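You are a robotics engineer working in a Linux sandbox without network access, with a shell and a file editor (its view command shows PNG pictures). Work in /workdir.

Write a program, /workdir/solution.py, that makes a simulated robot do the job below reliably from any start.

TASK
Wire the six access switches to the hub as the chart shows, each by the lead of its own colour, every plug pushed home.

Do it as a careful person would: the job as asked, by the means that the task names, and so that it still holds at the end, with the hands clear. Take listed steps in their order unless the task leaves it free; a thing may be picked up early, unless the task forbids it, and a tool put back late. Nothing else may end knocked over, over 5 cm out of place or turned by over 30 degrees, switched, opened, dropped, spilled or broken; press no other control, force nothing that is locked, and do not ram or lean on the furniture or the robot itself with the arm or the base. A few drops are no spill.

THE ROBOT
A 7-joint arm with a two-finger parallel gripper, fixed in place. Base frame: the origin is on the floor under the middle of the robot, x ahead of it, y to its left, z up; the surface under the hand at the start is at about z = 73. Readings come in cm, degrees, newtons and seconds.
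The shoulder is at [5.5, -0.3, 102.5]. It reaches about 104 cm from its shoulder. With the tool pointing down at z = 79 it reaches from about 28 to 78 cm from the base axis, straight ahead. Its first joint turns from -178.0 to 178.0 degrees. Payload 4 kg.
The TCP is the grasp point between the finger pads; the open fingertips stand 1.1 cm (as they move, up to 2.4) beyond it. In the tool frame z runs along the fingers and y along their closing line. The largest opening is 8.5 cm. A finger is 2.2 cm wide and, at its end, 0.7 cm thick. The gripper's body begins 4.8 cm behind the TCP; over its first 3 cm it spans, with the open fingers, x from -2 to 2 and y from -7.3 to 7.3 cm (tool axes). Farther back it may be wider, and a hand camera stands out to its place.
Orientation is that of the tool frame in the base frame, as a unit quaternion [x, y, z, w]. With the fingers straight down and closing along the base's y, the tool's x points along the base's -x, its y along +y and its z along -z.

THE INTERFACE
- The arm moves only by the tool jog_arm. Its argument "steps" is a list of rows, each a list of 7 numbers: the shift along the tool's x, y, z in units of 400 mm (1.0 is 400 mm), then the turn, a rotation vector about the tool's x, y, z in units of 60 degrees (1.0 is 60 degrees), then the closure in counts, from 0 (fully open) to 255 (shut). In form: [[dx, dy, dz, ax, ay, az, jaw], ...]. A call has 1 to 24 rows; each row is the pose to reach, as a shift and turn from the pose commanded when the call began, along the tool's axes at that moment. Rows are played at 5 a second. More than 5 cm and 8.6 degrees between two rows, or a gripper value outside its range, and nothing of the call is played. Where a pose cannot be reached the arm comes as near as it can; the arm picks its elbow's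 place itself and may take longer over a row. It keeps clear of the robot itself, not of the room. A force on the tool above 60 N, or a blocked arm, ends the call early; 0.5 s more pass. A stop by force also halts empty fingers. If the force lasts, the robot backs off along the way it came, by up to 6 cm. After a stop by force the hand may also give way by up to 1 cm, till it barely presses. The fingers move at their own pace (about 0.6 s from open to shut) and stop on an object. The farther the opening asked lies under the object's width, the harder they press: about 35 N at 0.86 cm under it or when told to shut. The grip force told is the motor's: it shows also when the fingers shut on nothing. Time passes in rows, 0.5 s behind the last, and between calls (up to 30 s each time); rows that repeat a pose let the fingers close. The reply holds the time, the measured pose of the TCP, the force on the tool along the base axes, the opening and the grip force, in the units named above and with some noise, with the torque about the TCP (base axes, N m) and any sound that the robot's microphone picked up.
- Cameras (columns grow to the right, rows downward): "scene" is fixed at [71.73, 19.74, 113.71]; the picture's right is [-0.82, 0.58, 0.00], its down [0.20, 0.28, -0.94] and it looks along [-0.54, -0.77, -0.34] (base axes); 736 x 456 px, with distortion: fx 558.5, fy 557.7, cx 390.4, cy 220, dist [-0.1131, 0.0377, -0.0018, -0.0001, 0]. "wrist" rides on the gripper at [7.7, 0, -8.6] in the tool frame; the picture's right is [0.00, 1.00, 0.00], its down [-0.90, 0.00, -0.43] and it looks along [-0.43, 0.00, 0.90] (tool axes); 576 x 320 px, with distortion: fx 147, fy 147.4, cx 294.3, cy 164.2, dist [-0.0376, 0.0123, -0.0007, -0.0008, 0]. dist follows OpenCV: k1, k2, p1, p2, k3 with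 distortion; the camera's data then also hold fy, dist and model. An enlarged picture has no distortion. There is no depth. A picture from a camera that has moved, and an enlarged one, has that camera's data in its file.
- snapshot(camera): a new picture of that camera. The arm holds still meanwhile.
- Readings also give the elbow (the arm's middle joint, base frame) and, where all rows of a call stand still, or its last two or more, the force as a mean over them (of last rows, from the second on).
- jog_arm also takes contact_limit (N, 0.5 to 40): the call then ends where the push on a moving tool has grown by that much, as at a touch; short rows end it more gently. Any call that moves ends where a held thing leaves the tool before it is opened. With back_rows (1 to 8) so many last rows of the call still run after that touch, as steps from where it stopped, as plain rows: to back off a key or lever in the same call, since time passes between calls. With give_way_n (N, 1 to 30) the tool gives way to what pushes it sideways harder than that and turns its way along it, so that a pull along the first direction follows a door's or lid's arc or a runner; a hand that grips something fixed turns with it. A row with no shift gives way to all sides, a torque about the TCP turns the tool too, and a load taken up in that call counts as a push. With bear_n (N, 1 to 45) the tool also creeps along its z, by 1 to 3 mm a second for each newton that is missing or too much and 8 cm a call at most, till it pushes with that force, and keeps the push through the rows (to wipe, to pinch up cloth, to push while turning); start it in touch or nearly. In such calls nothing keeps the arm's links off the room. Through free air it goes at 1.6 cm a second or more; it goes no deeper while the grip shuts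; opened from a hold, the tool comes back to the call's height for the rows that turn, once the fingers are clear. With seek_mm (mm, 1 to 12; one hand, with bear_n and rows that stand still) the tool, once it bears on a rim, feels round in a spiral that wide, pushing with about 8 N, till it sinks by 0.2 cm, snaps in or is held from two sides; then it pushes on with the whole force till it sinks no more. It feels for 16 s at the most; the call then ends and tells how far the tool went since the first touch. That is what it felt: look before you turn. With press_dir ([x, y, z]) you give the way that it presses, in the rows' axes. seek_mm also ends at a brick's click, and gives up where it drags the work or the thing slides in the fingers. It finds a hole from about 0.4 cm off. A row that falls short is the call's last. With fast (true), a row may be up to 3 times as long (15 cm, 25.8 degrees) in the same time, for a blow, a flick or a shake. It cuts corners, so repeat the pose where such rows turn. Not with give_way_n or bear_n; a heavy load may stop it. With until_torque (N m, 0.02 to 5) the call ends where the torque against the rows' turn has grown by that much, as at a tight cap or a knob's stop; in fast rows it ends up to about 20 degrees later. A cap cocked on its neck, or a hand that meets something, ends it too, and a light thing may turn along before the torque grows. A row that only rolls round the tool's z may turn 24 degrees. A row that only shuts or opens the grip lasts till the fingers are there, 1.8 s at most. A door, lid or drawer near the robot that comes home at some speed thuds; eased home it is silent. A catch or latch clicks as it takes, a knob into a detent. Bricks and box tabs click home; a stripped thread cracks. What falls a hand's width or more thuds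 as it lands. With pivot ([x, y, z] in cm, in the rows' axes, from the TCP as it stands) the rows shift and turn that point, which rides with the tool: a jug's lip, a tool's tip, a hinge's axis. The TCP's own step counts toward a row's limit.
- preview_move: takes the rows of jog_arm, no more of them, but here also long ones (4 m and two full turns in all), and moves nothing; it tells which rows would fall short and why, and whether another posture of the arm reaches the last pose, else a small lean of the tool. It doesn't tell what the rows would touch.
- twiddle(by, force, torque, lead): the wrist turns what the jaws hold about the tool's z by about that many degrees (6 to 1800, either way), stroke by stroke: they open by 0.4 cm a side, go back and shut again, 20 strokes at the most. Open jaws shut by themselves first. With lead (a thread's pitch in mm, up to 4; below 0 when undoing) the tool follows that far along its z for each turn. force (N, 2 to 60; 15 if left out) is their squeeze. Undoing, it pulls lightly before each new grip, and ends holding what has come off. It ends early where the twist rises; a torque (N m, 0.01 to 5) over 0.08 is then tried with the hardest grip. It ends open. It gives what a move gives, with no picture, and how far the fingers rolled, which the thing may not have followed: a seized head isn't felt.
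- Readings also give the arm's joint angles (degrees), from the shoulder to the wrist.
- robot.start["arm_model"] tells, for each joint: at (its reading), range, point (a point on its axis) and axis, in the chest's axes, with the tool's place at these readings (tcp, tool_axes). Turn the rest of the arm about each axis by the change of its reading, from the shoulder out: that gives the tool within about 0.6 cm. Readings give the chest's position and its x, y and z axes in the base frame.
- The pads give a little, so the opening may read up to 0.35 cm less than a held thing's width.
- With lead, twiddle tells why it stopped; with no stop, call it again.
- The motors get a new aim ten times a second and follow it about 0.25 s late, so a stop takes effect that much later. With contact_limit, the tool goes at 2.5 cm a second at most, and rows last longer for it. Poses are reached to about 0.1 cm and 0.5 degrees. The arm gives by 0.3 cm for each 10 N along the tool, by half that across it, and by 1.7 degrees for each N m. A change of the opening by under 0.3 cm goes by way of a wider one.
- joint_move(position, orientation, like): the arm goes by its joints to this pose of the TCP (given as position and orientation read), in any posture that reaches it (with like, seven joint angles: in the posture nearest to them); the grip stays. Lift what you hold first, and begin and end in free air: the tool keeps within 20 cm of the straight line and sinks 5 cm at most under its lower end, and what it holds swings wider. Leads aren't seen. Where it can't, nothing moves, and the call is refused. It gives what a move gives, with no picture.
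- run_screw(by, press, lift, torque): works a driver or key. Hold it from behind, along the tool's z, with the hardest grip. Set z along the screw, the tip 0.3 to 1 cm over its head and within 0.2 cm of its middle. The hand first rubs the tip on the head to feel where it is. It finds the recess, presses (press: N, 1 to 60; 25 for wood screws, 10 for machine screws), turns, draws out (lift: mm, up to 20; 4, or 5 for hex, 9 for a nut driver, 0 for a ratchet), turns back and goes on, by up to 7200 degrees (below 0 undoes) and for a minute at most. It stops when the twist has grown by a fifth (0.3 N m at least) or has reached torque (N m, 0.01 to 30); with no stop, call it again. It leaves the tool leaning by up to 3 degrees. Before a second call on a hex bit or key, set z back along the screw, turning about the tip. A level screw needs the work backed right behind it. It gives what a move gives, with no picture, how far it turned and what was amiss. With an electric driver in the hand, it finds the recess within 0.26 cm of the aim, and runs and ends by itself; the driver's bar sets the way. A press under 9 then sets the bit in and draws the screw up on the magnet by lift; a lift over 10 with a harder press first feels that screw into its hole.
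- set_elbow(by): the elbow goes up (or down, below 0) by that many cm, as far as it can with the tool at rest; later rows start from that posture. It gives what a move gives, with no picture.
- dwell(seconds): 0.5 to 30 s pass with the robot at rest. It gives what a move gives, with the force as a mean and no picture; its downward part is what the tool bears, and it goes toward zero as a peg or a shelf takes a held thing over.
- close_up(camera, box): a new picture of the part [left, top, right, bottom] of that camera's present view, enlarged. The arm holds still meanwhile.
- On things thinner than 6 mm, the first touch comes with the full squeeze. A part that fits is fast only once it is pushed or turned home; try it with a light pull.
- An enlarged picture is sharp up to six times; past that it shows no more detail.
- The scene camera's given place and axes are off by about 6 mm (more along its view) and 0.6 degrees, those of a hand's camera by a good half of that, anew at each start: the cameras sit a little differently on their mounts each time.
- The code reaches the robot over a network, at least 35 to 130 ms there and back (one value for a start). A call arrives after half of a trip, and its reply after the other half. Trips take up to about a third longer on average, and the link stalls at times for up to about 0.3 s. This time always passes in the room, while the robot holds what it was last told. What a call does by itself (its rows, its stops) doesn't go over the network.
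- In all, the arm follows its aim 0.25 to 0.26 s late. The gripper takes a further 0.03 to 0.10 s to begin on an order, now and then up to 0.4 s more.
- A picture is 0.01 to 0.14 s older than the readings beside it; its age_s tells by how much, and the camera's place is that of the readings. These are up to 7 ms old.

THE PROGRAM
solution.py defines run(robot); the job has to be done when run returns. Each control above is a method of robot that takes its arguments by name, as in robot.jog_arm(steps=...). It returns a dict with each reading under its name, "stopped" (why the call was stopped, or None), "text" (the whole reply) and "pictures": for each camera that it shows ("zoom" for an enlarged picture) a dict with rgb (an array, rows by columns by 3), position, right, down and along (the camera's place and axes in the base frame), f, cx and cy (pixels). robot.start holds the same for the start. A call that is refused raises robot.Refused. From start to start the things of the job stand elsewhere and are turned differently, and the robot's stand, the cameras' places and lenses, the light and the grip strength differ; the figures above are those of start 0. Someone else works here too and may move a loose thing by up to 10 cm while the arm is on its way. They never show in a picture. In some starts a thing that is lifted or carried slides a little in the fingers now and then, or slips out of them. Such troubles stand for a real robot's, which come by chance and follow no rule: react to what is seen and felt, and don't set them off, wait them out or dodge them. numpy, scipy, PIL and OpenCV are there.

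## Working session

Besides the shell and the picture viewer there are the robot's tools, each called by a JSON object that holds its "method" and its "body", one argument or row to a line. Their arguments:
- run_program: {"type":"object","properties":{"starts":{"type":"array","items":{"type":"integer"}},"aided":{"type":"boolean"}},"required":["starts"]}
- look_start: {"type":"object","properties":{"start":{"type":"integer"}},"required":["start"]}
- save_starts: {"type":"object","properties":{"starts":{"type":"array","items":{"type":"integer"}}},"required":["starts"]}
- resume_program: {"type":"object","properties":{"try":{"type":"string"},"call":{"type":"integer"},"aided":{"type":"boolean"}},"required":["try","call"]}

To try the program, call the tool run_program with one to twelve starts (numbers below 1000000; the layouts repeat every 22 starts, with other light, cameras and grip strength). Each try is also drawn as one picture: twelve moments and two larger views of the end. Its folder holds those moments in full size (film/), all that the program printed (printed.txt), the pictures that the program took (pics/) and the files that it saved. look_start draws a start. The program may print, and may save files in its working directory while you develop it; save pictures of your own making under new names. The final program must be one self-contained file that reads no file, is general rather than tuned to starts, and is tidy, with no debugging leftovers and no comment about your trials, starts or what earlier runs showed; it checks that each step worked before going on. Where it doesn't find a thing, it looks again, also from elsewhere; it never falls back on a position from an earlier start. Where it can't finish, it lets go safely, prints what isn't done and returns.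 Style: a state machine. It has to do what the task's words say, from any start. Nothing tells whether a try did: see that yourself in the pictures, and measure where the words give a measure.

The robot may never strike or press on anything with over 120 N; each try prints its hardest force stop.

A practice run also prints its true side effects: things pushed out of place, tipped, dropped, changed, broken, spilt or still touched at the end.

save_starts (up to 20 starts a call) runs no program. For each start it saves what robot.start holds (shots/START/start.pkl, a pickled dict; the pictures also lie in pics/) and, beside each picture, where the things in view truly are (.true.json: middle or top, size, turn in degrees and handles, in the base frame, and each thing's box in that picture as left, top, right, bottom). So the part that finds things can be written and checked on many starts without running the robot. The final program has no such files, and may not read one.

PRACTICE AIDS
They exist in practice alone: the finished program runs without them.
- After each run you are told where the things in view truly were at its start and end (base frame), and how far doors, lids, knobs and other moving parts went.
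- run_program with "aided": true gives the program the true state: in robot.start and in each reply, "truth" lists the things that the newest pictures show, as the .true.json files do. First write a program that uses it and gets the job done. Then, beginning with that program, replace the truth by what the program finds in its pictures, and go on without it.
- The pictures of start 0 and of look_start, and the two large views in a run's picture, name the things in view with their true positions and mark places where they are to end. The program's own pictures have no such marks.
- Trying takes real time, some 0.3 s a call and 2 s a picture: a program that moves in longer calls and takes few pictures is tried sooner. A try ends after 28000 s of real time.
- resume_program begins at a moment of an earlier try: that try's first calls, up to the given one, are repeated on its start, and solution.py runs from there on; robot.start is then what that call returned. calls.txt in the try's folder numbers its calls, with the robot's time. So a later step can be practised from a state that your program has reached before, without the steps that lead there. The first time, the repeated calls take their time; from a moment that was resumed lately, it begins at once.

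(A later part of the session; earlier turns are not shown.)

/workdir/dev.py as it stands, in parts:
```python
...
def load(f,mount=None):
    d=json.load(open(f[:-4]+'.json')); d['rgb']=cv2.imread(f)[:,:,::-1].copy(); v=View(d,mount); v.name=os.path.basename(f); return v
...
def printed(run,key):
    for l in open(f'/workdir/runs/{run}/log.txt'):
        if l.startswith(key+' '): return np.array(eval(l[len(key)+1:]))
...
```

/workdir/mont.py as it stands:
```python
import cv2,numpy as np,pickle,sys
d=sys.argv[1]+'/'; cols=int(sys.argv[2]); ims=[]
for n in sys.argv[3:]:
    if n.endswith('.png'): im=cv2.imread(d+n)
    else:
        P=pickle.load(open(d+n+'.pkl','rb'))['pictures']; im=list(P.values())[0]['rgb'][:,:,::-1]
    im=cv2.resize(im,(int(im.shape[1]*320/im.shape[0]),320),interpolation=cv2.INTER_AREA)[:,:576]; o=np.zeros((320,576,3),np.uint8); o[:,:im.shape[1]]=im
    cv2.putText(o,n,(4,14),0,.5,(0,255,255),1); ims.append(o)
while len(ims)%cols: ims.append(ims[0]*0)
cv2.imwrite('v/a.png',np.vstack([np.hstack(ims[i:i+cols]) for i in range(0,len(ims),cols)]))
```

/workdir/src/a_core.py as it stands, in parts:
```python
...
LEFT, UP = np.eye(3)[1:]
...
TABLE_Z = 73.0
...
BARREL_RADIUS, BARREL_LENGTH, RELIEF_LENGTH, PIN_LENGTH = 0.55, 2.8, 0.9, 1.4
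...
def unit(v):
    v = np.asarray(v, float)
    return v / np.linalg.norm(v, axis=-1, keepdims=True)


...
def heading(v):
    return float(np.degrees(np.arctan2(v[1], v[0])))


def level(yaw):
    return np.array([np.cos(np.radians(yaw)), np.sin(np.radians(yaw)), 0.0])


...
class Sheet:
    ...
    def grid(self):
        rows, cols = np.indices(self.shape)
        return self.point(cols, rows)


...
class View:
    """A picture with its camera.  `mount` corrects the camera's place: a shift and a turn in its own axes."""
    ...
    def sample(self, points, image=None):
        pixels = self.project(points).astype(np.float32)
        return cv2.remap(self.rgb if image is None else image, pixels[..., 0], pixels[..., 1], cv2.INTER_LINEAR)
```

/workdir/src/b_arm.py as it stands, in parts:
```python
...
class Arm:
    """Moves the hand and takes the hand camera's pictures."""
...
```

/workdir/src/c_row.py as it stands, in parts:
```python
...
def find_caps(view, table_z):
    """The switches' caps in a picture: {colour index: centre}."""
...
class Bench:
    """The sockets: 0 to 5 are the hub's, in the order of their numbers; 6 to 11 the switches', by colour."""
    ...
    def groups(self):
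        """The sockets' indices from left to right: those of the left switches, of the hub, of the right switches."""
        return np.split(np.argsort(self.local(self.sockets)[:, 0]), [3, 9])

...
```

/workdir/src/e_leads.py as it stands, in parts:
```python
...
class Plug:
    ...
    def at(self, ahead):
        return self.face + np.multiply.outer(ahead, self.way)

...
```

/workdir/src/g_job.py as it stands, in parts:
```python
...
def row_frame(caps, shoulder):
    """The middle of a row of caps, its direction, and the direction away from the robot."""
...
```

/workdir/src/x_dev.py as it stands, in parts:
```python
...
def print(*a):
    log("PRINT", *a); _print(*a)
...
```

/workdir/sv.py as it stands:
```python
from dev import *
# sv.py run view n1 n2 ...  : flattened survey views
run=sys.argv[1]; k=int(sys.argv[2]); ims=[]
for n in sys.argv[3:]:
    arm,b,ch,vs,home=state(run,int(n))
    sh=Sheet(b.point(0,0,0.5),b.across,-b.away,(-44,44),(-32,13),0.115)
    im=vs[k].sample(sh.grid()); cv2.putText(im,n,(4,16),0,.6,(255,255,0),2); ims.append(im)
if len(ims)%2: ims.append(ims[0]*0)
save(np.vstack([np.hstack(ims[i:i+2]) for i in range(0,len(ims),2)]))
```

```bash
cd /workdir && cat > t14.py <<'E'
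from dev import *
import json
def truth(s):
    T={}
    for f in glob.glob(f'shots/{s}/pics/*.true.json'):
        for t in json.load(open(f))['things']: T.setdefault(t['name'],t)
    return T
if __name__=='__main__':
  for s in range(22):
    st=pickle.load(open(f'shots/{s}/start.pkl','rb'))
    class R: start=st
    arm=Arm(R); T=truth(s)
    if s==0: print({k:v for k,v in T.items() if 'lead' not in k and 'plug' not in k})
    try:
        r=np.array([v for k,v in T.items() if 'red' in k and 'switch' in k][0]['centre']); p=np.array([v for k,v in T.items() if 'purple' in k and 'switch' in k][0]['centre'])
        ac=unit(p-r); aw=np.cross(UP,ac); d=arm.shoulder-(p+r)/2
        print(s,np.round([d@ac,d@aw,d[2]],1),round(heading(aw)))
    except Exception as e: print(s,e,list(T))
E
python3 t14.py | cut -c1-2500
```

```text
{}
0 list index out of range ['red lead', 'red plug', 'yellow lead', 'yellow plug', 'green lead', 'green plug', 'blue lead', 'blue plug', 'orange lead', 'orange plug', 'purple lead']
1 list index out of range ['red lead', 'red plug', 'yellow lead', 'yellow plug', 'green lead', 'green plug', 'blue lead', 'blue plug', 'orange lead', 'orange plug', 'purple lead']
2 list index out of range ['red lead', 'red plug', 'yellow lead', 'yellow plug', 'green lead', 'green plug', 'blue lead', 'blue plug', 'orange lead', 'orange plug', 'purple lead']
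3 list index out of range ['red lead', 'red plug', 'yellow lead', 'yellow plug', 'green lead', 'green plug', 'blue lead', 'blue plug', 'orange lead', 'orange plug', 'purple lead']
4 list index out of range ['red lead', 'red plug', 'yellow lead', 'yellow plug', 'green lead', 'green plug', 'blue lead', 'blue plug', 'orange lead', 'orange plug', 'purple lead']
5 list index out of range ['red lead', 'red plug', 'yellow lead', 'yellow plug', 'green lead', 'green plug', 'blue lead', 'blue plug', 'orange lead', 'orange plug', 'purple lead']
6 list index out of range ['red lead', 'red plug', 'yellow lead', 'yellow plug', 'green lead', 'green plug', 'blue lead', 'blue plug', 'orange lead', 'orange plug', 'purple lead']
7 list index out of range ['red lead', 'red plug', 'yellow lead', 'yellow plug', 'green lead', 'green plug', 'blue lead', 'blue plug', 'orange lead', 'orange plug', 'purple lead']
8 list index out of range ['red lead', 'red plug', 'yellow lead', 'yellow plug', 'green lead', 'green plug', 'blue lead', 'blue plug', 'orange lead', 'orange plug', 'purple lead']
9 list index out of range ['red lead', 'red plug', 'yellow lead', 'yellow plug', 'green lead', 'green plug', 'blue lead', 'blue plug', 'orange lead', 'orange plug', 'purple lead']
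10 list index out of range ['red lead', 'red plug', 'yellow lead', 'yellow plug', 'green lead', 'green plug', 'blue lead', 'blue plug', 'orange lead', 'orange plug', 'purple lead']
11 list index out of range ['red lead', 'red plug', 'yellow lead', 'yellow plug', 'green lead', 'green plug', 'blue lead', 'blue plug', 'orange lead', 'orange plug', 'purple lead']
12 list index out of range ['red lead', 'red plug', 'yellow lead', 'yellow plug', 'green lead', 'green plug', 'blue lead', 'blue plug', 'orange lead', 'orange plug', 'purple lead']
13 list index out of range ['red lead', 'red plug', 'yellow lead', 'yellow plug', 'green lead', 'green plug', 'blue lead', 'blue plug', 'orange lead', 'orange plug', 'purple lead']
14 list index out of range ['red lead', 'red plug', 'yellow lead', 'yellow plug', 'green lead', 'green plug', 'blue lead', 'blue plug', 'orange lead', 'orange plug', 'purple lead']
15 list index out of range ['red lead', 'red plug', 'yellow lead', 'yellow plug', 'green lead', 'green plug', 'blue lead', 'blue plug', 'orange lead', 'orange plug', 'purple lead']
16 list index out of range ['red lead', 'red plug', 'yellow lead', 'yellow plug', 'green lead', 'green plug', 'blue lead', 'blue plug', 'orange lead', 'orange plug', 'purple lead']
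17 list index out of range ['red lead', 'red plug', 'yellow lead', 'yellow plug', 'green lead', 'green plug', 'blue lead', 'blue plug', 'orange lead', 'orange plug', 'purple lead']
18 list index out of range ['red lead', 'red plug', 'yellow lead', 'yellow plug', 'green lead', 'green plug', 'blue lead', 'blue plug', 'orange lead', 'orange plug', 'purple lead']
19 list index out of range ['red lead', 'red plug', 'yellow lead', 'yellow plug', 'green lead', 'green plug', 'blue lead', 'blue plug', 'orange lead', 'orange plug', 'purple lead']
20 list index out of range ['red lead', 'red plug', 'yellow lead', 'yellow plug', 'green lead', 'green plug', 'blue lead', 'blue plug', 'orange lead', 'orange plug', 'purple lead']
21 list index out of range ['red lead', 'red plug', 'yellow lead', 'yellow plug', 'green lead', 'green plug', 'blue lead', 'blue plug', 'orange lead', 'orange plug', 'purple lead']
```

```bash
cd /workdir && ls shots | tr '\n' ' '; cat > t14.py <<'E'
from dev import *
for s in sorted(int(x) for x in os.listdir('shots')):
    st=pickle.load(open(f'shots/{s}/start.pkl','rb'))
    class R: start=st
    arm=Arm(R); caps=find_caps(View(st['pictures']['scene']),TABLE_Z)
    U={0:-31,2:-23.5,3:-16,4:16,1:23.5,5:31}
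    if len(caps)<2: print(s,'few'); continue
    m,ac,aw=row_frame(caps,arm.shoulder)
    o=m-np.mean([U[c] for c in caps])*ac+1.8*aw; d=arm.shoulder-o
    print(s,len(caps),np.round([d@ac,d@aw,d[2]],1),round(heading(aw)))
E
python3 t14.py | cut -c1-2500
```

```text
0 1 10 11 12 13 14 15 16 17 18 19 2 20 21 22 23 3 4 44 45 5 6 7 8 9 0 6 [-20.9 -40.8  27.2] -45
1 6 [-26.5 -44.1  27.2] -44
2 4 [-30.7 -35.7  27.2] -45
3 5 [-23.3 -34.   27.2] -45
4 6 [-11.9 -43.2  27.2] -46
5 6 [-21.  -30.6  27.2] 0
6 6 [-31.4 -29.2  27.2] -1
7 6 [-21.1 -46.   27.2] -45
8 6 [-27.2 -34.   27.2] -45
9 6 [-28.2 -32.8  27.2] 0
10 5 [-14.9 -40.4  27.2] -45
11 6 [-18.1 -49.2  27.2] -44
12 5 [-24.8 -28.7  27.2] 0
13 6 [-19.9 -46.6  27.2] -46
14 6 [-27.2 -35.6  27.2] -45
15 6 [-13.2 -37.5  27.2] -47
16 3 [-22.7 -29.2  27.2] 1
17 6 [-20.8 -27.3  27.2] 0
18 6 [-21.4 -29.1  27.2] -1
19 6 [-25.5 -36.6  27.2] -44
20 6 [-16.9 -36.   27.2] -46
21 6 [-16.8 -35.6  27.2] -46
22 4 [-19.2 -41.1  27.2] -45
23 6 [-20.9 -45.8  27.2] -46
44 5 [-20.5 -41.6  27.2] -44
45 6 [-20.6 -45.5  27.2] -45
```

```bash
cd /workdir && awk '/^survey 2$/,/^survey 8$/' runs/015_start7/log.txt | grep -v "^STATE\|rank" | cut -c1-200; echo; awk '/^survey 2$/,/^survey 6$/' runs/015_start0/log.txt | grep -v "^STATE\|rank" | cut -c1-200; grep -B3 "not where" runs/015_start6/log.txt
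```

```text
survey 2
  move red 0 PICK (array([ 5. , 14.3,  0.5]), 15, 0) None
  move red 2.5 PICK (array([ 5. , 14.3,  0.5]), 15, 0) (1.7, 2.36)
  move red 3 PINCH False (1.3, 1.91)
chosen PICK red [ 5.  14.3  2.8] to None cost 2.36
look 8 2 [-58.  64.  16.  37. -14.  80. -52.]
refit [-0.02  0.   -0.01] z 0.54 pitch -0.6 yaw -0.1 fit 0.98
regrasp (np.float64(2.45), np.float64(1.7))
down [ 0.04 -0.05  0.06] w 1.76 1.7 [0.  0.1 0.6] False
shallow 1.09
lay (array([-9. , 24. ,  2.8]), 0)
survey 3
  move red 0 PICK (array([-7.3, 27.7,  0.5]), 20, 0) None
  move red 2.5 PICK (array([-7.3, 27.7,  0.5]), 20, 0) None
  move red 3 PINCH False (2.2, 0.36)
chosen PINCH red [-11.9  25.9   2.6] to None cost 0.36
down [0.02 0.   0.08] w 2.16 2.2 [0.1 0.1 0. ] False
pinched 0.29
lay (array([-12.7,  24. ,   2.8]), 0)
survey 4
  move red 0 PICK (array([-7.1, 28.1,  0.5]), 20, 0) None
  move red 2.5 PICK (array([-7.1, 28.1,  0.5]), 20, 0) None
  move red 3 PINCH False (2.2, 0.55)
chosen PINCH red [-13.   25.4   2.6] to None cost 0.55
down [ 0.   -0.02  0.06] w 2.16 2.2 [ 0.5 -0.1  0.8] False
pinched 0.3
lay (array([-17.1,  24. ,   2.8]), 0)
survey 5
  move red 0 PICK (array([-10.1,  29. ,   0.5]), 14, 0) None
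  move red 2.5 PICK (array([-10.1,  29. ,   0.5]), 14, 0) None
  move red 3 PINCH False (2.2, 0.74)
chosen PINCH red [-16.4  25.8   2.5] to None cost 0.74
down [-0.03 -0.06  0.04] w 2.15 2.2 [-0.6  0.3  1.4] False
pinched 0.28
lay (array([-14.2,  24. ,   2.6]), 0)
survey 6
  move red 0 PICK (array([-5.7, 28.6,  0.5]), 13, 0) None
  move red 2.5 PICK (array([-5.7, 28.6,  0.5]), 13, 0) None
  move red 3 PINCH False (2.2, 1.16)
chosen PINCH red [-13.5  23.3   2.6] to None cost 1.16
down [-0.05 -0.23  0.03] w 2.15 2.2 [0.1 0.7 0. ] True
pinched 0.31
lay (array([-20.1,  24. ,   2.8]), 0)
survey 7
  move red 0.0 PICK (array([-10.4,  24.3,   0.5]), -24, 0) (4.4, 1.99)
chosen PICK red [-12.1  24.3   2.4] to 1 cost 1.99
look 8 2 [ -27.   75.   11.   34.   40.   78. -104.]
refit [-0.06  0.01 -0.02] z 0.53 pitch 0.9 yaw -0.1 fit 0.94
regrasp (np.float64(1.99), np.float64(4.4))
down [-0.14 -0.08 -0.08] w 4.41 4.4 [ 0.  -0.8 -0.1] False
hold tip [ 0.22 -0.04 -0.03] tilt [-0.3 -0. ] fit 1.0 w 1.08
berth lean -75 [ -28.   72.   12.   50.   42.   67. -111.] [-83.  64. -11.  53. -16.  93. -40.]
hold tip [0.08 0.01 0.01] tilt [ 0.5 -0.2] fit 1.0 w 1.08
dab 0 0 0.72 [ 0.04 -0.04] [-0.4   0.2   2.59]
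push 0.06 [0.06 0.01] [-1.38  1.65  9.76] heard: snap
released [0.3 0.4 0. ] None
survey 8

survey 2
  move blue 0.0 PICK (array([-6.5, 15.5,  0.5]), 142, 0) (2.0, 1.02)
chosen PICK blue [-5.  14.4  2.4] to 2 cost 1.02
look 14 2 [-105.   61.  -35.   66.  -23.   63.  104.]
refit [-0.01 -0.08  0.02] z 0.57 pitch 1.3 yaw 0.3 fit 0.98
regrasp (np.float64(1.54), np.float64(3.0))
down [-0.23 -0.07  0.02] w 2.97 3.0 [ 0.1 -0.3 -0.1] False
hold tip [-0.66  0.75 -0.38] tilt [17.2 -2.1] fit 0.36 w 1.13
berth lean 15 [-116.   70.  -45.   97.  -35.   27.  123.] [-58.  58.   1.  61.  14.  90.  25.]
hold tip [0.9  0.66 0.12] tilt [0.3 2.5] fit 0.36 w 1.13
hold tip [-0.69 -0.07  0.17] tilt [12.4  4.4] fit 0.41 w 1.13
hold tip [-0.49 -0.34  0.05] tilt [-8.4  2.3] fit 0.32 w 1.13
PRINT blue lead: the plug did not go in
lay (array([-6.9, 14. ,  2.7]), -180)
survey 3
  move blue 0.0 PICK (array([-10.8,  16.1,   0.5]), 157, 0) (3.5, 5.79)
  move blue 2.5 PICK (array([-10.8,  16.1,   0.5]), 157, 0) (2.3, 2.41)
  move blue 3 PINCH False (2.2, 0.42)
chosen PINCH blue [-5.7 13.4  2.6] to None cost 0.42
down [-0.07  0.07  0.06] w 2.16 2.2 [0.6 0.9 0. ] False
pinched 0.25
lay (array([-7.6, 14. ,  2.8]), -180)
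survey 4
  move blue 0.0 PICK (array([-14.4,  15.6,   0.5]), 167, 0) (1.7, 3.14)
  move blue 2.5 PICK (array([-14.4,  15.6,   0.5]), 167, 0) (2.3, 0.0)
chosen PICK blue [-14.4  15.6   2.8] to None cost 0.0
look 8 2 [-62.  56. -14.  57.  12.  69.  82.]
refit [-0.05 -0.02 -0.09] z 0.46 pitch 0.0 yaw 0.2 fit 1.0
regrasp (np.float64(0.0), np.float64(2.3))
down [ 0.01 -0.09  0.01] w 2.24 2.3 [-0.4 -0.2  1. ] True
shallow 1.08
lay (array([-9. , 14. ,  2.8]), -180)
survey 5
  move blue 0.0 PICK (array([-9.9, 14.8,  0.5]), 158, 0) (2.1, 1.26)
chosen PICK blue [-8.4 13.9  2.4] to 2 cost 1.26
look 8 2 [-114.   56.  -40.  103.  -28.   39.  121.]
refit [-0.01 -0.06 -0.  ] z 0.55 pitch 0.0 yaw -0.3 fit 1.0
regrasp (np.float64(1.45), np.float64(2.0))
down [-0.04 -0.04  0.04] w 2.14 2.0 [0.1 0.  2.7] False
hold tip [ 0.01 -0.05  0.08] tilt [0.1 1. ] fit 0.91 w 1.08
berth lean 15 [-103.   72.  -38.   74.  -21.   60.  120.] [-58.  59.   0.  60.  15.  91.  25.]
hold tip [ 0.14 -0.03 -0.  ] tilt [0.4 0.7] fit 1.0 w 1.08
dab 0 0 0.71 [0.02 0.01] [-0.27  0.96  2.16]
push -0.02 [ 0.05 -0.  ] [-0.15  1.83  9.04] heard: snap
released [-0.8 -0.1 -0.4] None
survey 6
STATE PICK t=667.0 real=673
look 8 2 [ -35.   66.   -7.   56.   70.   48. -100.]
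refit [-0.07 -0.16 -0.21] z 0.34 pitch -2.0 yaw -6.5 fit 0.5
PRINT purple lead: the plug is not where it was seen
--
STATE PICK t=916.5 real=858
look 8 2 [-64.  72. -13.  41. -33.  88. 118.]
refit [ 0.11 -0.05 -0.04] z 0.51 pitch 1.3 yaw -2.7 fit 0.54
PRINT purple lead: the plug is not where it was seen
--
STATE PICK t=945.8 real=873
look 8 2 [-69.  69. -22.  52. -28.  78. 116.]
refit [ 0.16 -0.01 -0.05] z 0.5 pitch -0.5 yaw 4.4 fit 0.48
PRINT purple lead: the plug is not where it was seen
```

```bash
cd /workdir && python3 sv.py 015_start7 1 3 4 5 6; cp v/a.png v/b.png;  python3 sv.py 015_start0 1 2 3 4 5 12 13; ls runs/015_start0/*.png
```

```text
runs/015_start0/f01_released.png
runs/015_start0/f02_laid.png
runs/015_start0/f03_laid.png
runs/015_start0/f04_laid.png
runs/015_start0/f05_released.png
runs/015_start0/f06_released.png
runs/015_start0/f07_released.png
runs/015_start0/f08_released.png
runs/015_start0/f09_released.png
runs/015_start0/f10_released.png
runs/015_start0/f11_released.png
runs/015_start0/f14_released.png
runs/015_start0/f15_released.png
runs/015_start0/f16_laid.png
runs/015_start0/f17_released.png
runs/015_start0/f18_released.png
runs/015_start0/film.png
```

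View /workdir/v/b.png

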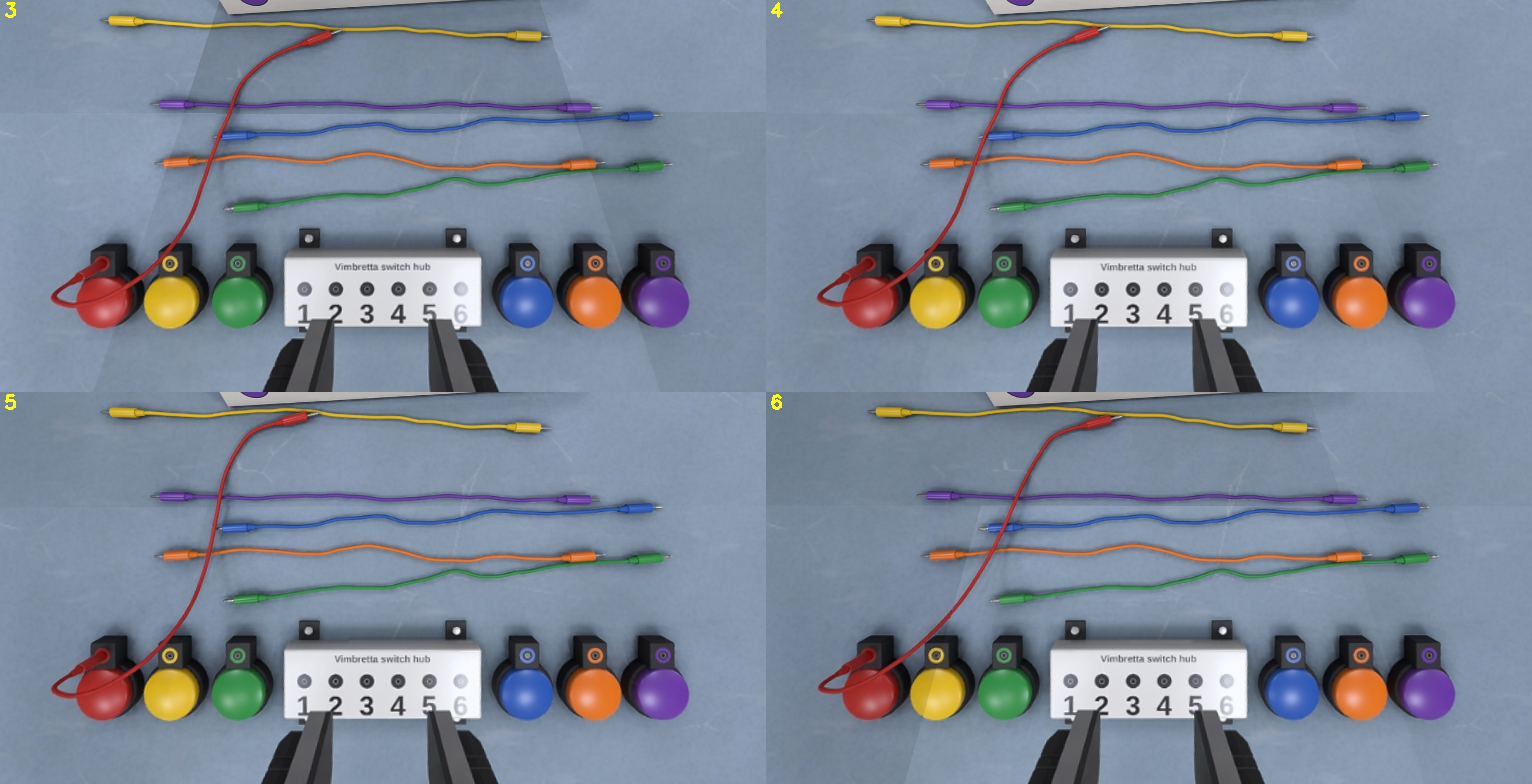

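View /workdir/v/a.png

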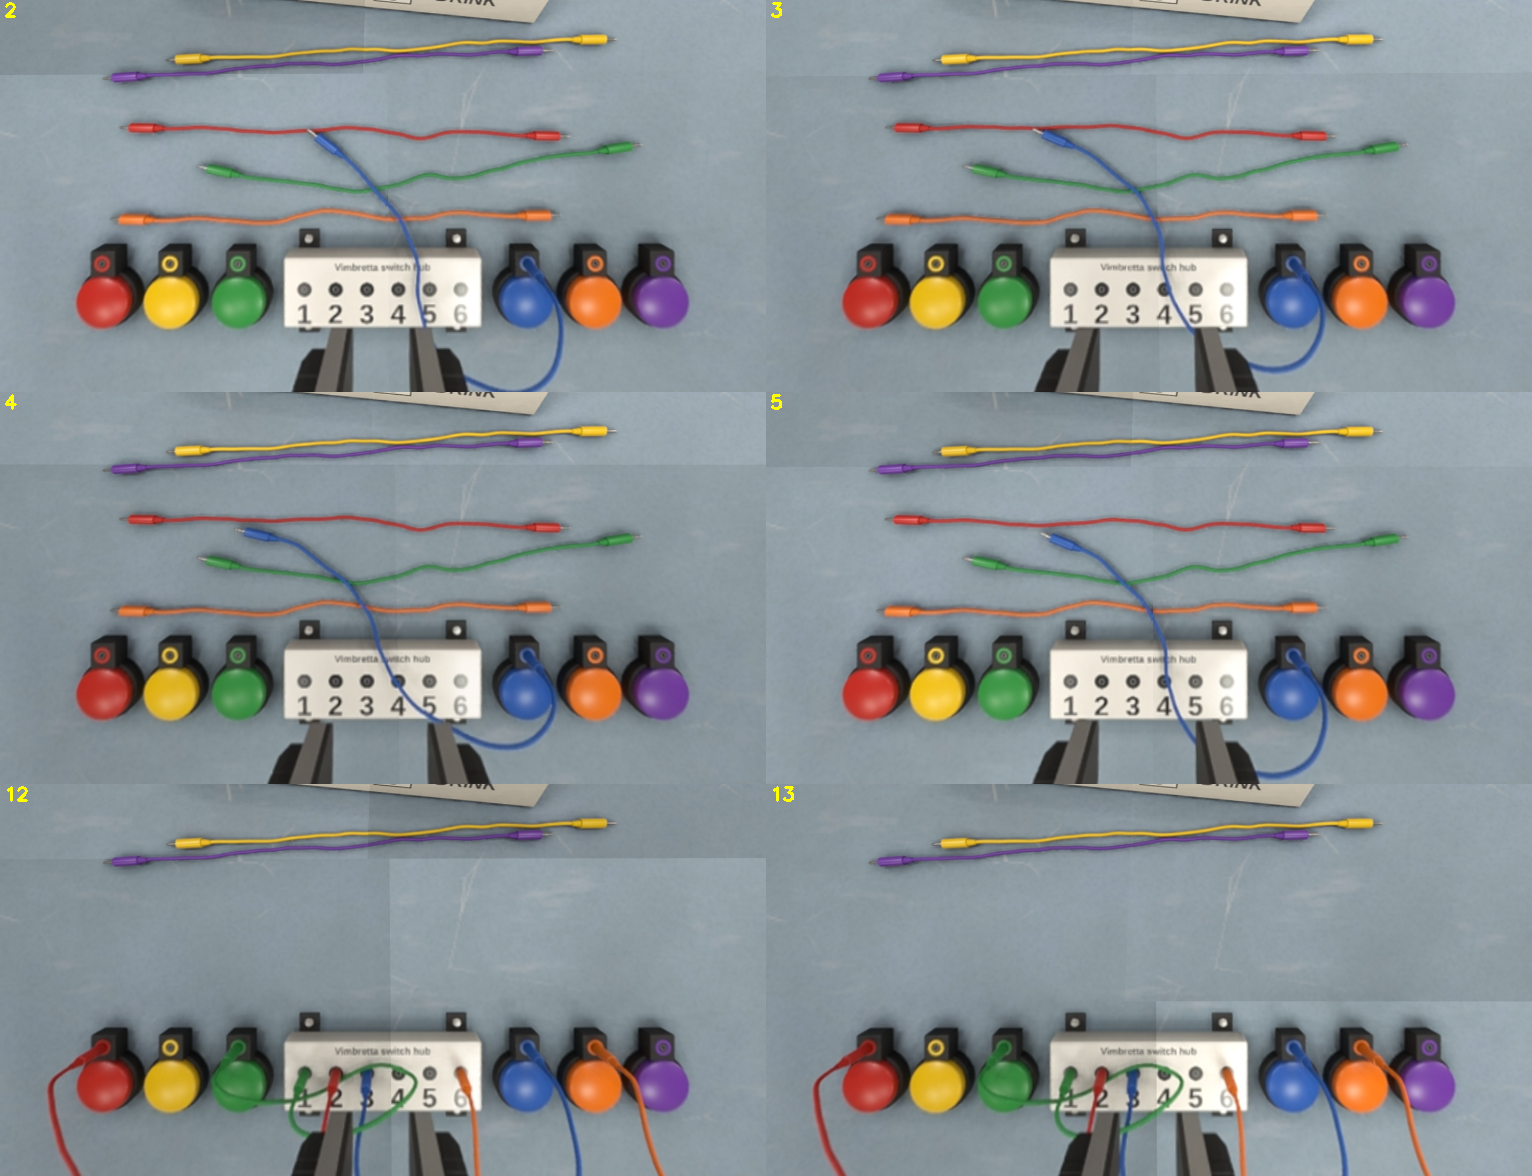

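```bash
cd /workdir && ls runs/015_start0/pics | wc -l; ls runs/015_start0/pics | head -8; grep -n "STATE" runs/015_start0/log.txt | sed -n 10,20p; head -5 runs/015_start0/calls.txt; awk '{print}' runs/015_start0/calls.txt | sed -n 120,175p | cut -c1-100
```

```text
702
000_scene.json
000_scene.png
000_wrist.json
000_wrist.png
007_wrist.json
007_wrist.png
010_zoom.json
010_zoom.png
43:STATE SURVEY t=137.2 real=139
45:STATE CHOOSE t=150.9 real=155
54:STATE PICK t=150.9 real=155
60:STATE CARRY t=173.2 real=171
62:STATE INSERT t=183.6 real=187
67:STATE PUT_DOWN t=189.2 real=201
69:STATE SURVEY t=204.0 real=222
71:STATE CHOOSE t=222.4 real=242
82:STATE PINCH t=222.4 real=243
85:STATE PUT_DOWN t=237.6 real=256
87:STATE SURVEY t=247.2 real=270
1 2.5 s joint_move
2 4.9 s joint_move
3 7.2 s joint_move
4 9.6 s joint_move
5 11.9 s joint_move
120 144.6 s joint_move
121 146.2 s joint_move
122 146.3 s close_up
123 146.3 s close_up
124 146.4 s close_up
125 146.4 s close_up
126 148.8 s joint_move
127 150.9 s joint_move
128 150.9 s close_up
129 151.0 s close_up
130 151.1 s close_up
131 151.1 s close_up
132 154.1 s jog_arm
133 156.2 s joint_move
134 158.3 s joint_move
135 160.4 s joint_move
136 162.5 s joint_move
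137 162.5 s close_up
138 164.0 s jog_arm
139 164.1 s close_up
140 165.6 s jog_arm
141 168.0 s jog_arm
142 168.9 s jog_arm
143 170.5 s jog_arm
144 171.6 s jog_arm
145 173.2 s jog_arm
146 173.2 s close_up
147 175.3 s joint_move
148 177.7 s joint_move
149 180.1 s joint_move
150 182.7 s joint_move
151 183.6 s joint_move
152 183.7 s close_up
153 185.7 s jog_arm
154 185.8 s close_up
155 187.4 s jog_arm
156 187.5 s close_up
157 189.2 s jog_arm
158 191.9 s joint_move
159 193.9 s joint_move
160 196.0 s joint_move
161 198.1 s joint_move
162 199.0 s joint_move
163 201.1 s jog_arm
164 202.3 s jog_arm
165 204.0 s jog_arm
166 204.1 s close_up
167 205.2 s joint_move
168 207.5 s joint_move
169 209.7 s joint_move
170 212.0 s joint_move
171 214.3 s joint_move
172 214.3 s close_up
173 214.4 s close_up
174 214.4 s close_up
175 214.5 s close_up
```

```bash
cd /workdir && cat > at.py <<'E'
import sys,glob,os,cv2,numpy as np
# at.py RUN cols t0-t1 [t0-t1 ...]: the program's pictures taken in these spans of robot time
run=sys.argv[1]; cols=int(sys.argv[2]); names=[]
calls=[(int(l.split()[0]),float(l.split()[1]),l.split()[3]) for l in open(f'runs/{run}/calls.txt')]
for span in sys.argv[3:]:
    a,b=map(float,span.split('-'))
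    for n,t,c in calls:
        if a<=t<=b and c in('close_up','snapshot'): names+= [os.path.relpath(f,f'runs/{run}') for f in glob.glob(f'runs/{run}/pics/{n:03d}_*.png')]
print(names); os.system(f'python3 mont.py runs/{run} {cols} '+' '.join(names))
E
python3 at.py 015_start0 3 160-188; cp v/a.png v/b.png; python3 at.py 015_start6 2 668-685 918-931 947-961
```

```text
['pics/139_zoom.png', 'pics/146_zoom.png', 'pics/152_zoom.png', 'pics/154_zoom.png']
['pics/754_zoom.png', 'pics/781_zoom.png']
```

View /workdir/v/b.png

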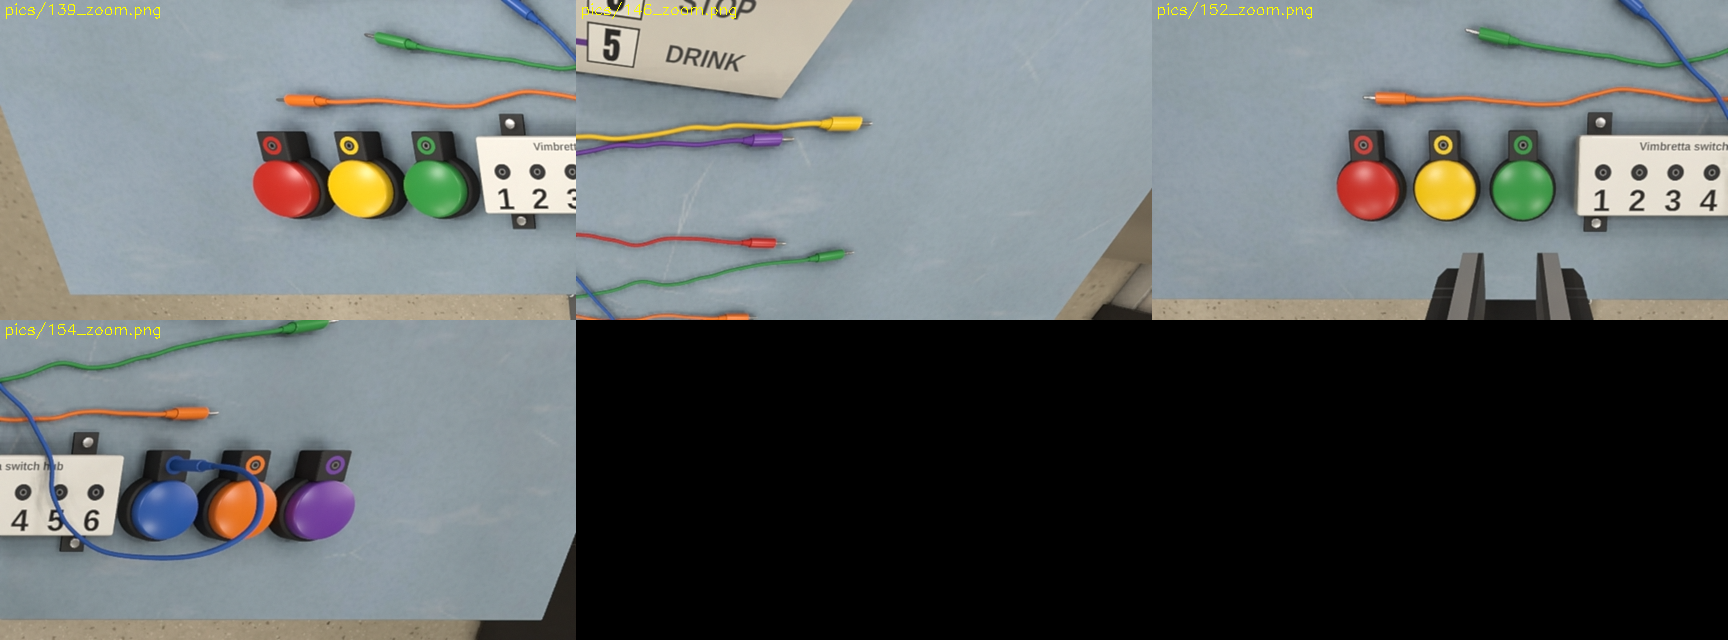

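View /workdir/v/a.png

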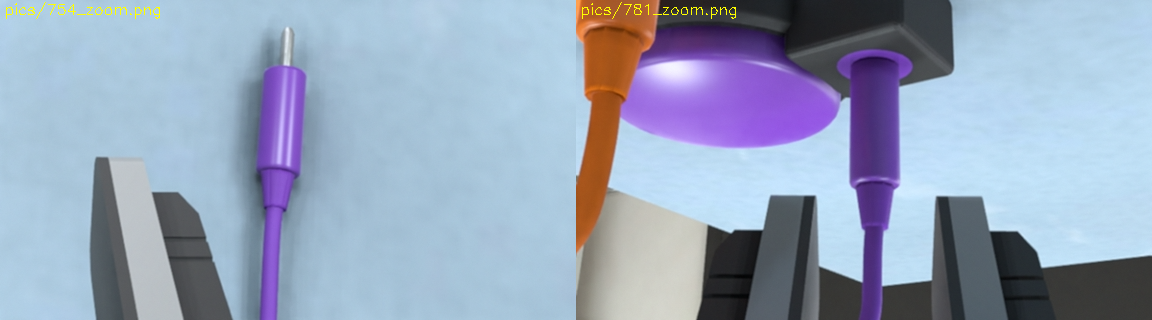

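```bash
cd /workdir && cat runs/015_start0/pics/139_zoom.json | head -c 600; echo; ls runs/015_start0/pics/*.png | wc -l; grep -c "close_up\|snapshot" runs/015_start0/calls.txt; ls runs/015_start0/pics/*.png | sed -n 1,60p | xargs -n1 basename | tr '\n' ' '; grep "close_up\|snapshot" runs/015_start0/calls.txt | head -60 | awk '{printf $1" "}'
```

```text
{"position": [11.78, -57.23, 111.99], "right": [-0.7085, -0.7057, -0.0006], "down": [-0.6918, 0.6944, 0.198], "along": [-0.1393, 0.1406, -0.9802], "f": 377.0, "cx": 746.7, "cy": 204.4, "age_s": 0.024}
351
349
000_scene.png 000_wrist.png 007_wrist.png 010_zoom.png 011_zoom.png 012_zoom.png 016_zoom.png 017_zoom.png 024_zoom.png 025_zoom.png 029_zoom.png 030_zoom.png 035_zoom.png 036_zoom.png 037_zoom.png 042_zoom.png 043_zoom.png 049_zoom.png 050_zoom.png 057_zoom.png 058_zoom.png 067_zoom.png 068_zoom.png 072_zoom.png 073_zoom.png 074_zoom.png 075_zoom.png 078_zoom.png 079_zoom.png 080_zoom.png 081_zoom.png 085_zoom.png 086_zoom.png 087_zoom.png 088_zoom.png 1003_zoom.png 1004_zoom.png 1005_zoom.png 100_zoom.png 1010_zoom.png 1011_zoom.png 1012_zoom.png 1013_zoom.png 1014_zoom.png 1015_zoom.png 1020_zoom.png 1021_zoom.png 1022_zoom.png 102_zoom.png 110_zoom.png 120_zoom.png 132_zoom.png 133_zoom.png 138_zoom.png 139_zoom.png 140_zoom.png 141_zoom.png 144_zoom.png 145_zoom.png 146_zoom.png 6 8 9 10 14 15 20 21 25 26 30 31 32 36 37 42 43 48 49 56 57 60 61 62 63 66 67 68 69 72 73 74 75 84 86 93 101 111 112 116 117 118 119 122 123 124 125 128 129 130 131 137 139 146 152 154 156 166 172 173 
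```

```bash
cd /workdir && cat > at.py <<'E'
import sys,glob,os
def timed(run):
    times=[float(l.split()[1]) for l in open(f'/workdir/runs/{run}/calls.txt') if l.split()[3] in('close_up','snapshot')]
    files=sorted(glob.glob(f'/workdir/runs/{run}/pics/*.png'),key=lambda f:int(os.path.basename(f).split('_')[0]))[2:]
    return list(zip(times,files))
if __name__=='__main__':
    # at.py RUN cols t0-t1 [t0-t1 ...]: the program's pictures taken in these spans of robot time
    run=sys.argv[1]; cols=int(sys.argv[2]); names=[]
    for span in sys.argv[3:]:
        a,b=map(float,span.split('-'))
        names+=['pics/'+os.path.basename(f) for t,f in timed(run) if a<=t<=b]
    print(names); os.system(f'python3 mont.py runs/{run} {cols} '+' '.join(names))
E
python3 at.py 015_start0 3 160-188; cp v/a.png v/b.png; python3 at.py 015_start6 3 668-682 918-931 947-961
```

```text
['pics/161_zoom.png', 'pics/163_zoom.png', 'pics/171_zoom.png', 'pics/178_zoom.png', 'pics/180_zoom.png', 'pics/183_zoom.png']
['pics/810_zoom.png', 'pics/812_zoom.png', 'pics/837_zoom.png', 'pics/839_zoom.png']
```

View /workdir/v/b.png

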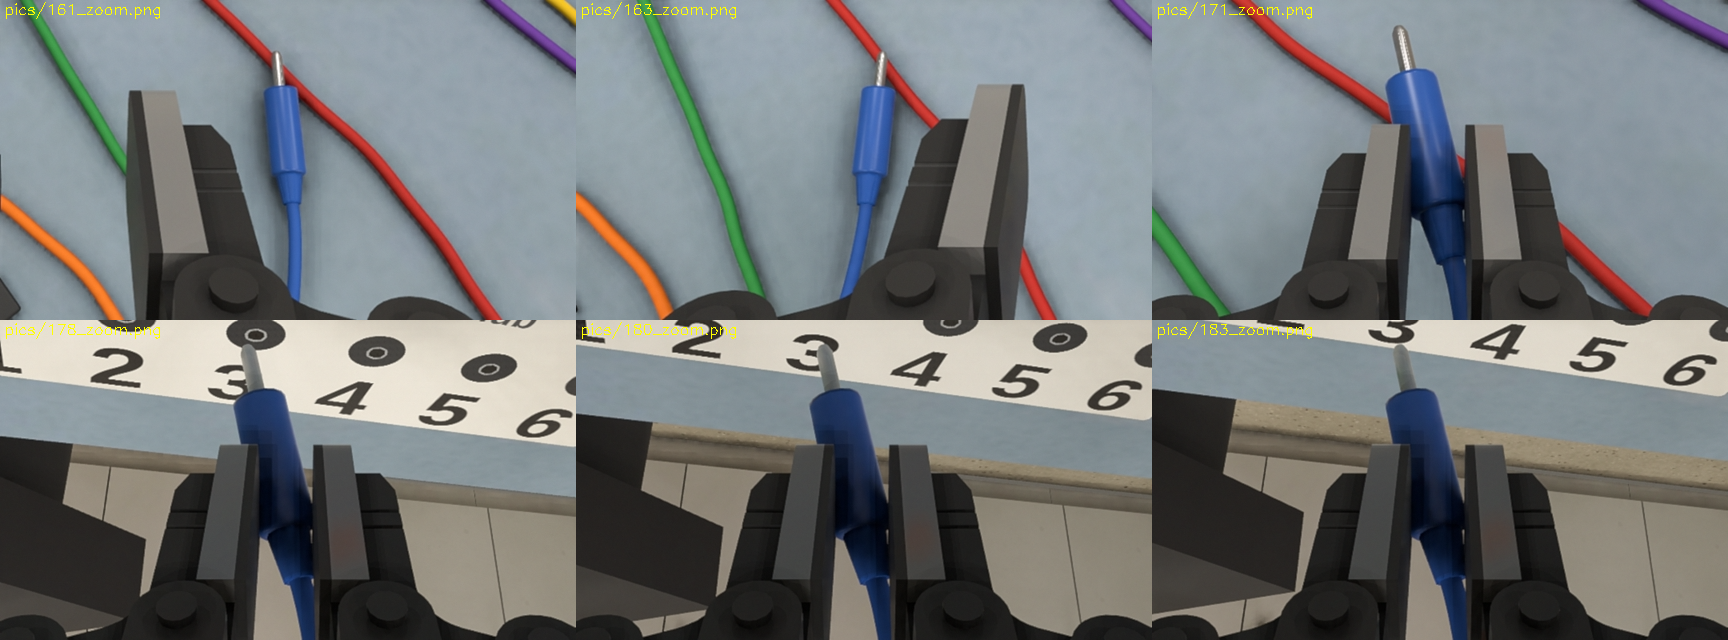

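View /workdir/v/a.png

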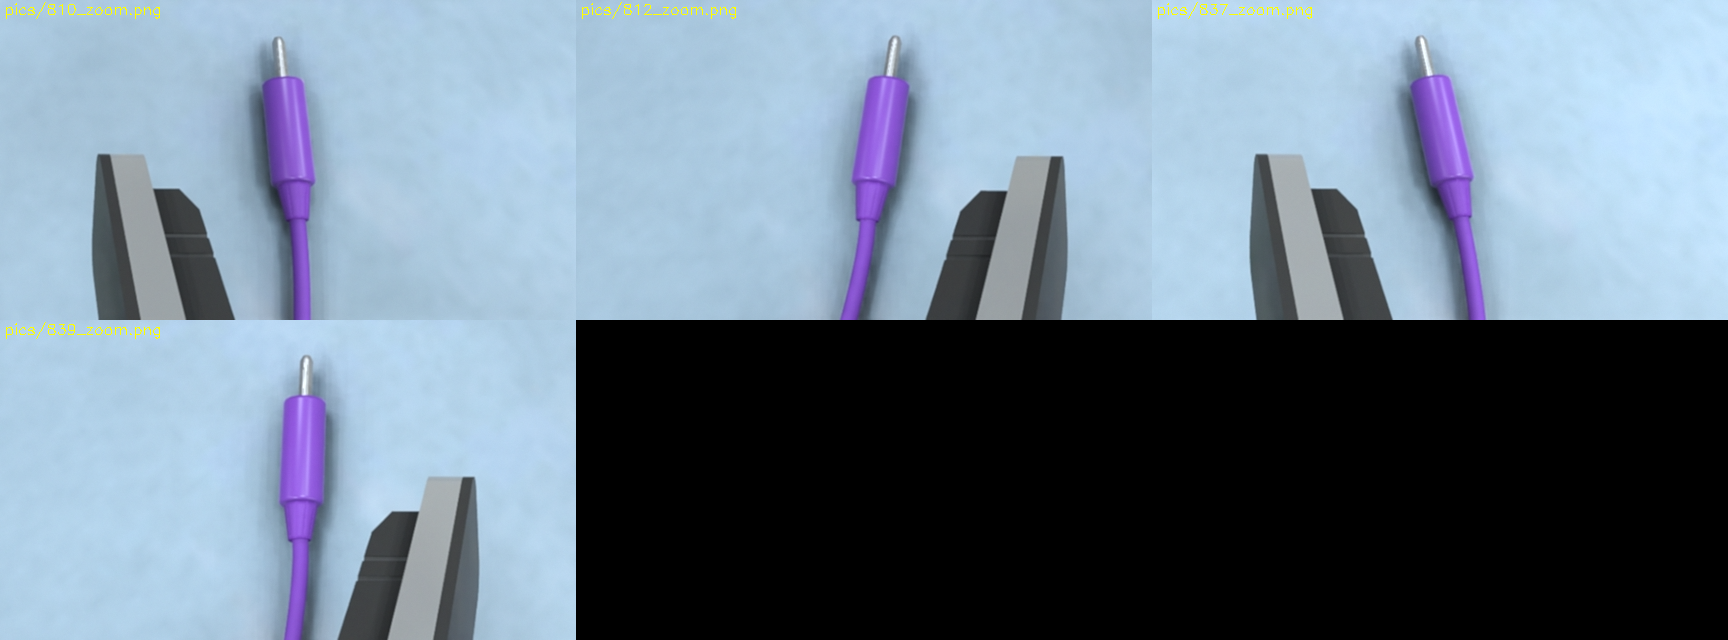

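```bash
cd /workdir && grep "STATE INSPECT\|STATE PARK\|^inspect" runs/015_start[06]/log.txt; python3 - <<'E'
from at import timed
import cv2,numpy as np
ims=[]
for r in ('015_start0','015_start6'):
    fs=[f for t,f in timed(r)][-12:]
    ims+=[cv2.imread(f)[:,160:416] for f in fs]
cv2.imwrite('v/a.png',np.vstack([np.hstack(ims[i:i+6]) for i in range(0,24,6)]))
E
```

```text
runs/015_start0/log.txt:STATE INSPECT t=1105.7 real=1037
runs/015_start0/log.txt:inspect 0.0 0
runs/015_start0/log.txt:inspect 0.0 0
runs/015_start0/log.txt:inspect 1.1 45
runs/015_start0/log.txt:STATE PARK t=1125.4 real=1051
runs/015_start6/log.txt:STATE INSPECT t=1036.9 real=942
runs/015_start6/log.txt:inspect 0.0 0
runs/015_start6/log.txt:inspect 0.0 0
runs/015_start6/log.txt:inspect 0.8 30
runs/015_start6/log.txt:STATE PARK t=1050.8 real=953
```

View /workdir/v/a.png

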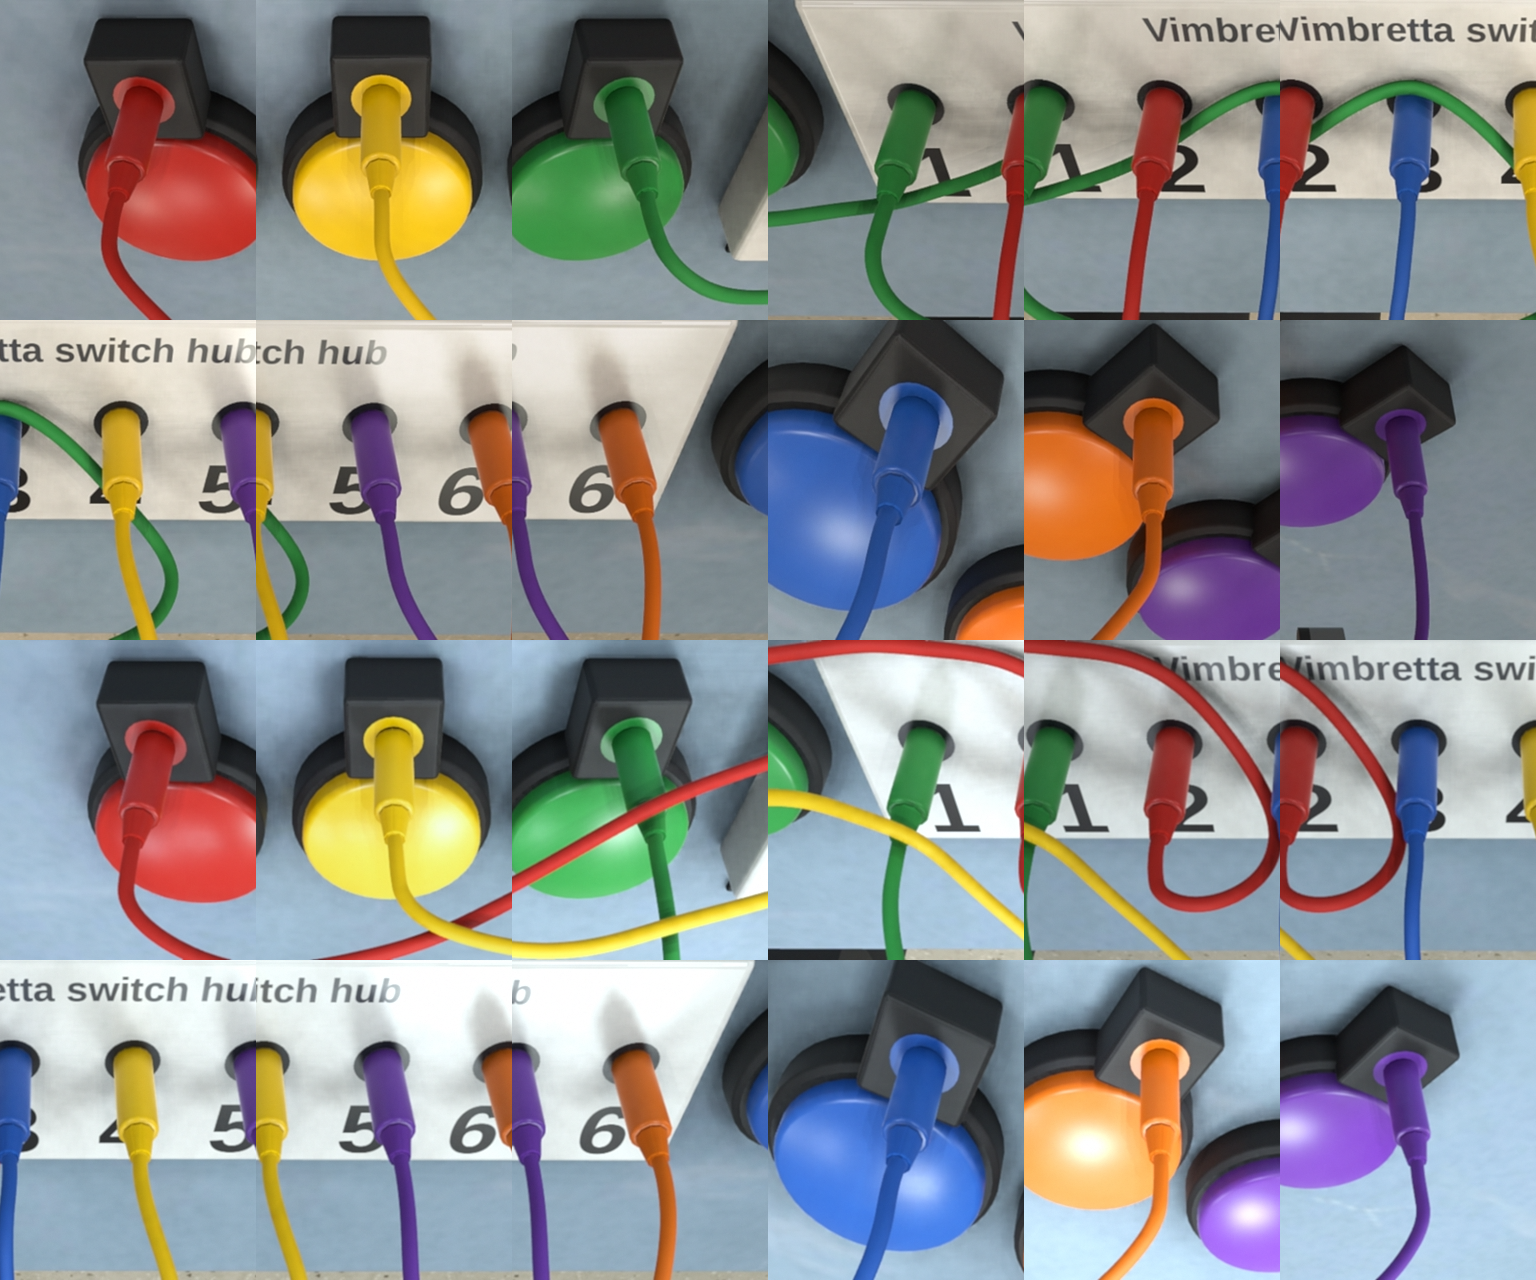

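```bash
cd /workdir && cat > t15.py <<'E'
from dev import *
from at import timed
def seat_profile(view, socket):
    gaps=np.arange(-0.3,1.4,0.02)
    toward=heading(view.place-socket)
    smooth=cv2.GaussianBlur(np.sqrt(view.rgb.astype(np.float32)+4),(0,0),0.8)
    out=[]
    for height,radius in ((0,0.52),(BARREL_LENGTH,0.52),(BARREL_LENGTH+RELIEF_LENGTH,0.27)):
        arc=socket+np.array([radius*level(toward+a) for a in range(-50,51,10)])+height*UP
        def at(d): return view.sample(arc+(gaps[:,None,None]+d)*UP,smooth)
        out.append(np.median(np.linalg.norm(at(0.04)-at(-0.04),axis=2),axis=1))
    return gaps,np.array(out)
import matplotlib; matplotlib.use('Agg'); import matplotlib.pyplot as plt
fig,ax=plt.subplots(4,6,figsize=(18,10)); ax=ax.ravel(); k=0
for r in ('015_start0','015_start6'):
    mount=printed(r,'mount'); b=Bench(printed(r,'sockets'))
    for idx,(t,f) in zip(np.concatenate(b.groups()),timed(r)[-12:]):
        v=load(f,mount); g,p=seat_profile(v,b.sockets[idx])
        ax[k].plot(g,p.T); ax[k].set_title(f'{idx} el {np.degrees(np.arcsin(unit(v.place-b.sockets[idx])[2])):.0f}'); ax[k].grid(); k+=1
plt.tight_layout(); plt.savefig('v/a.png',dpi=80)
E
python3 t15.py
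```

```text
Traceback (most recent call last):
  File "/workdir/t15.py", line 13, in <module>
    import matplotlib; matplotlib.use('Agg'); import matplotlib.pyplot as plt
    ^^^^^^^^^^^^^^^^^
ModuleNotFoundError: No module named 'matplotlib'
```

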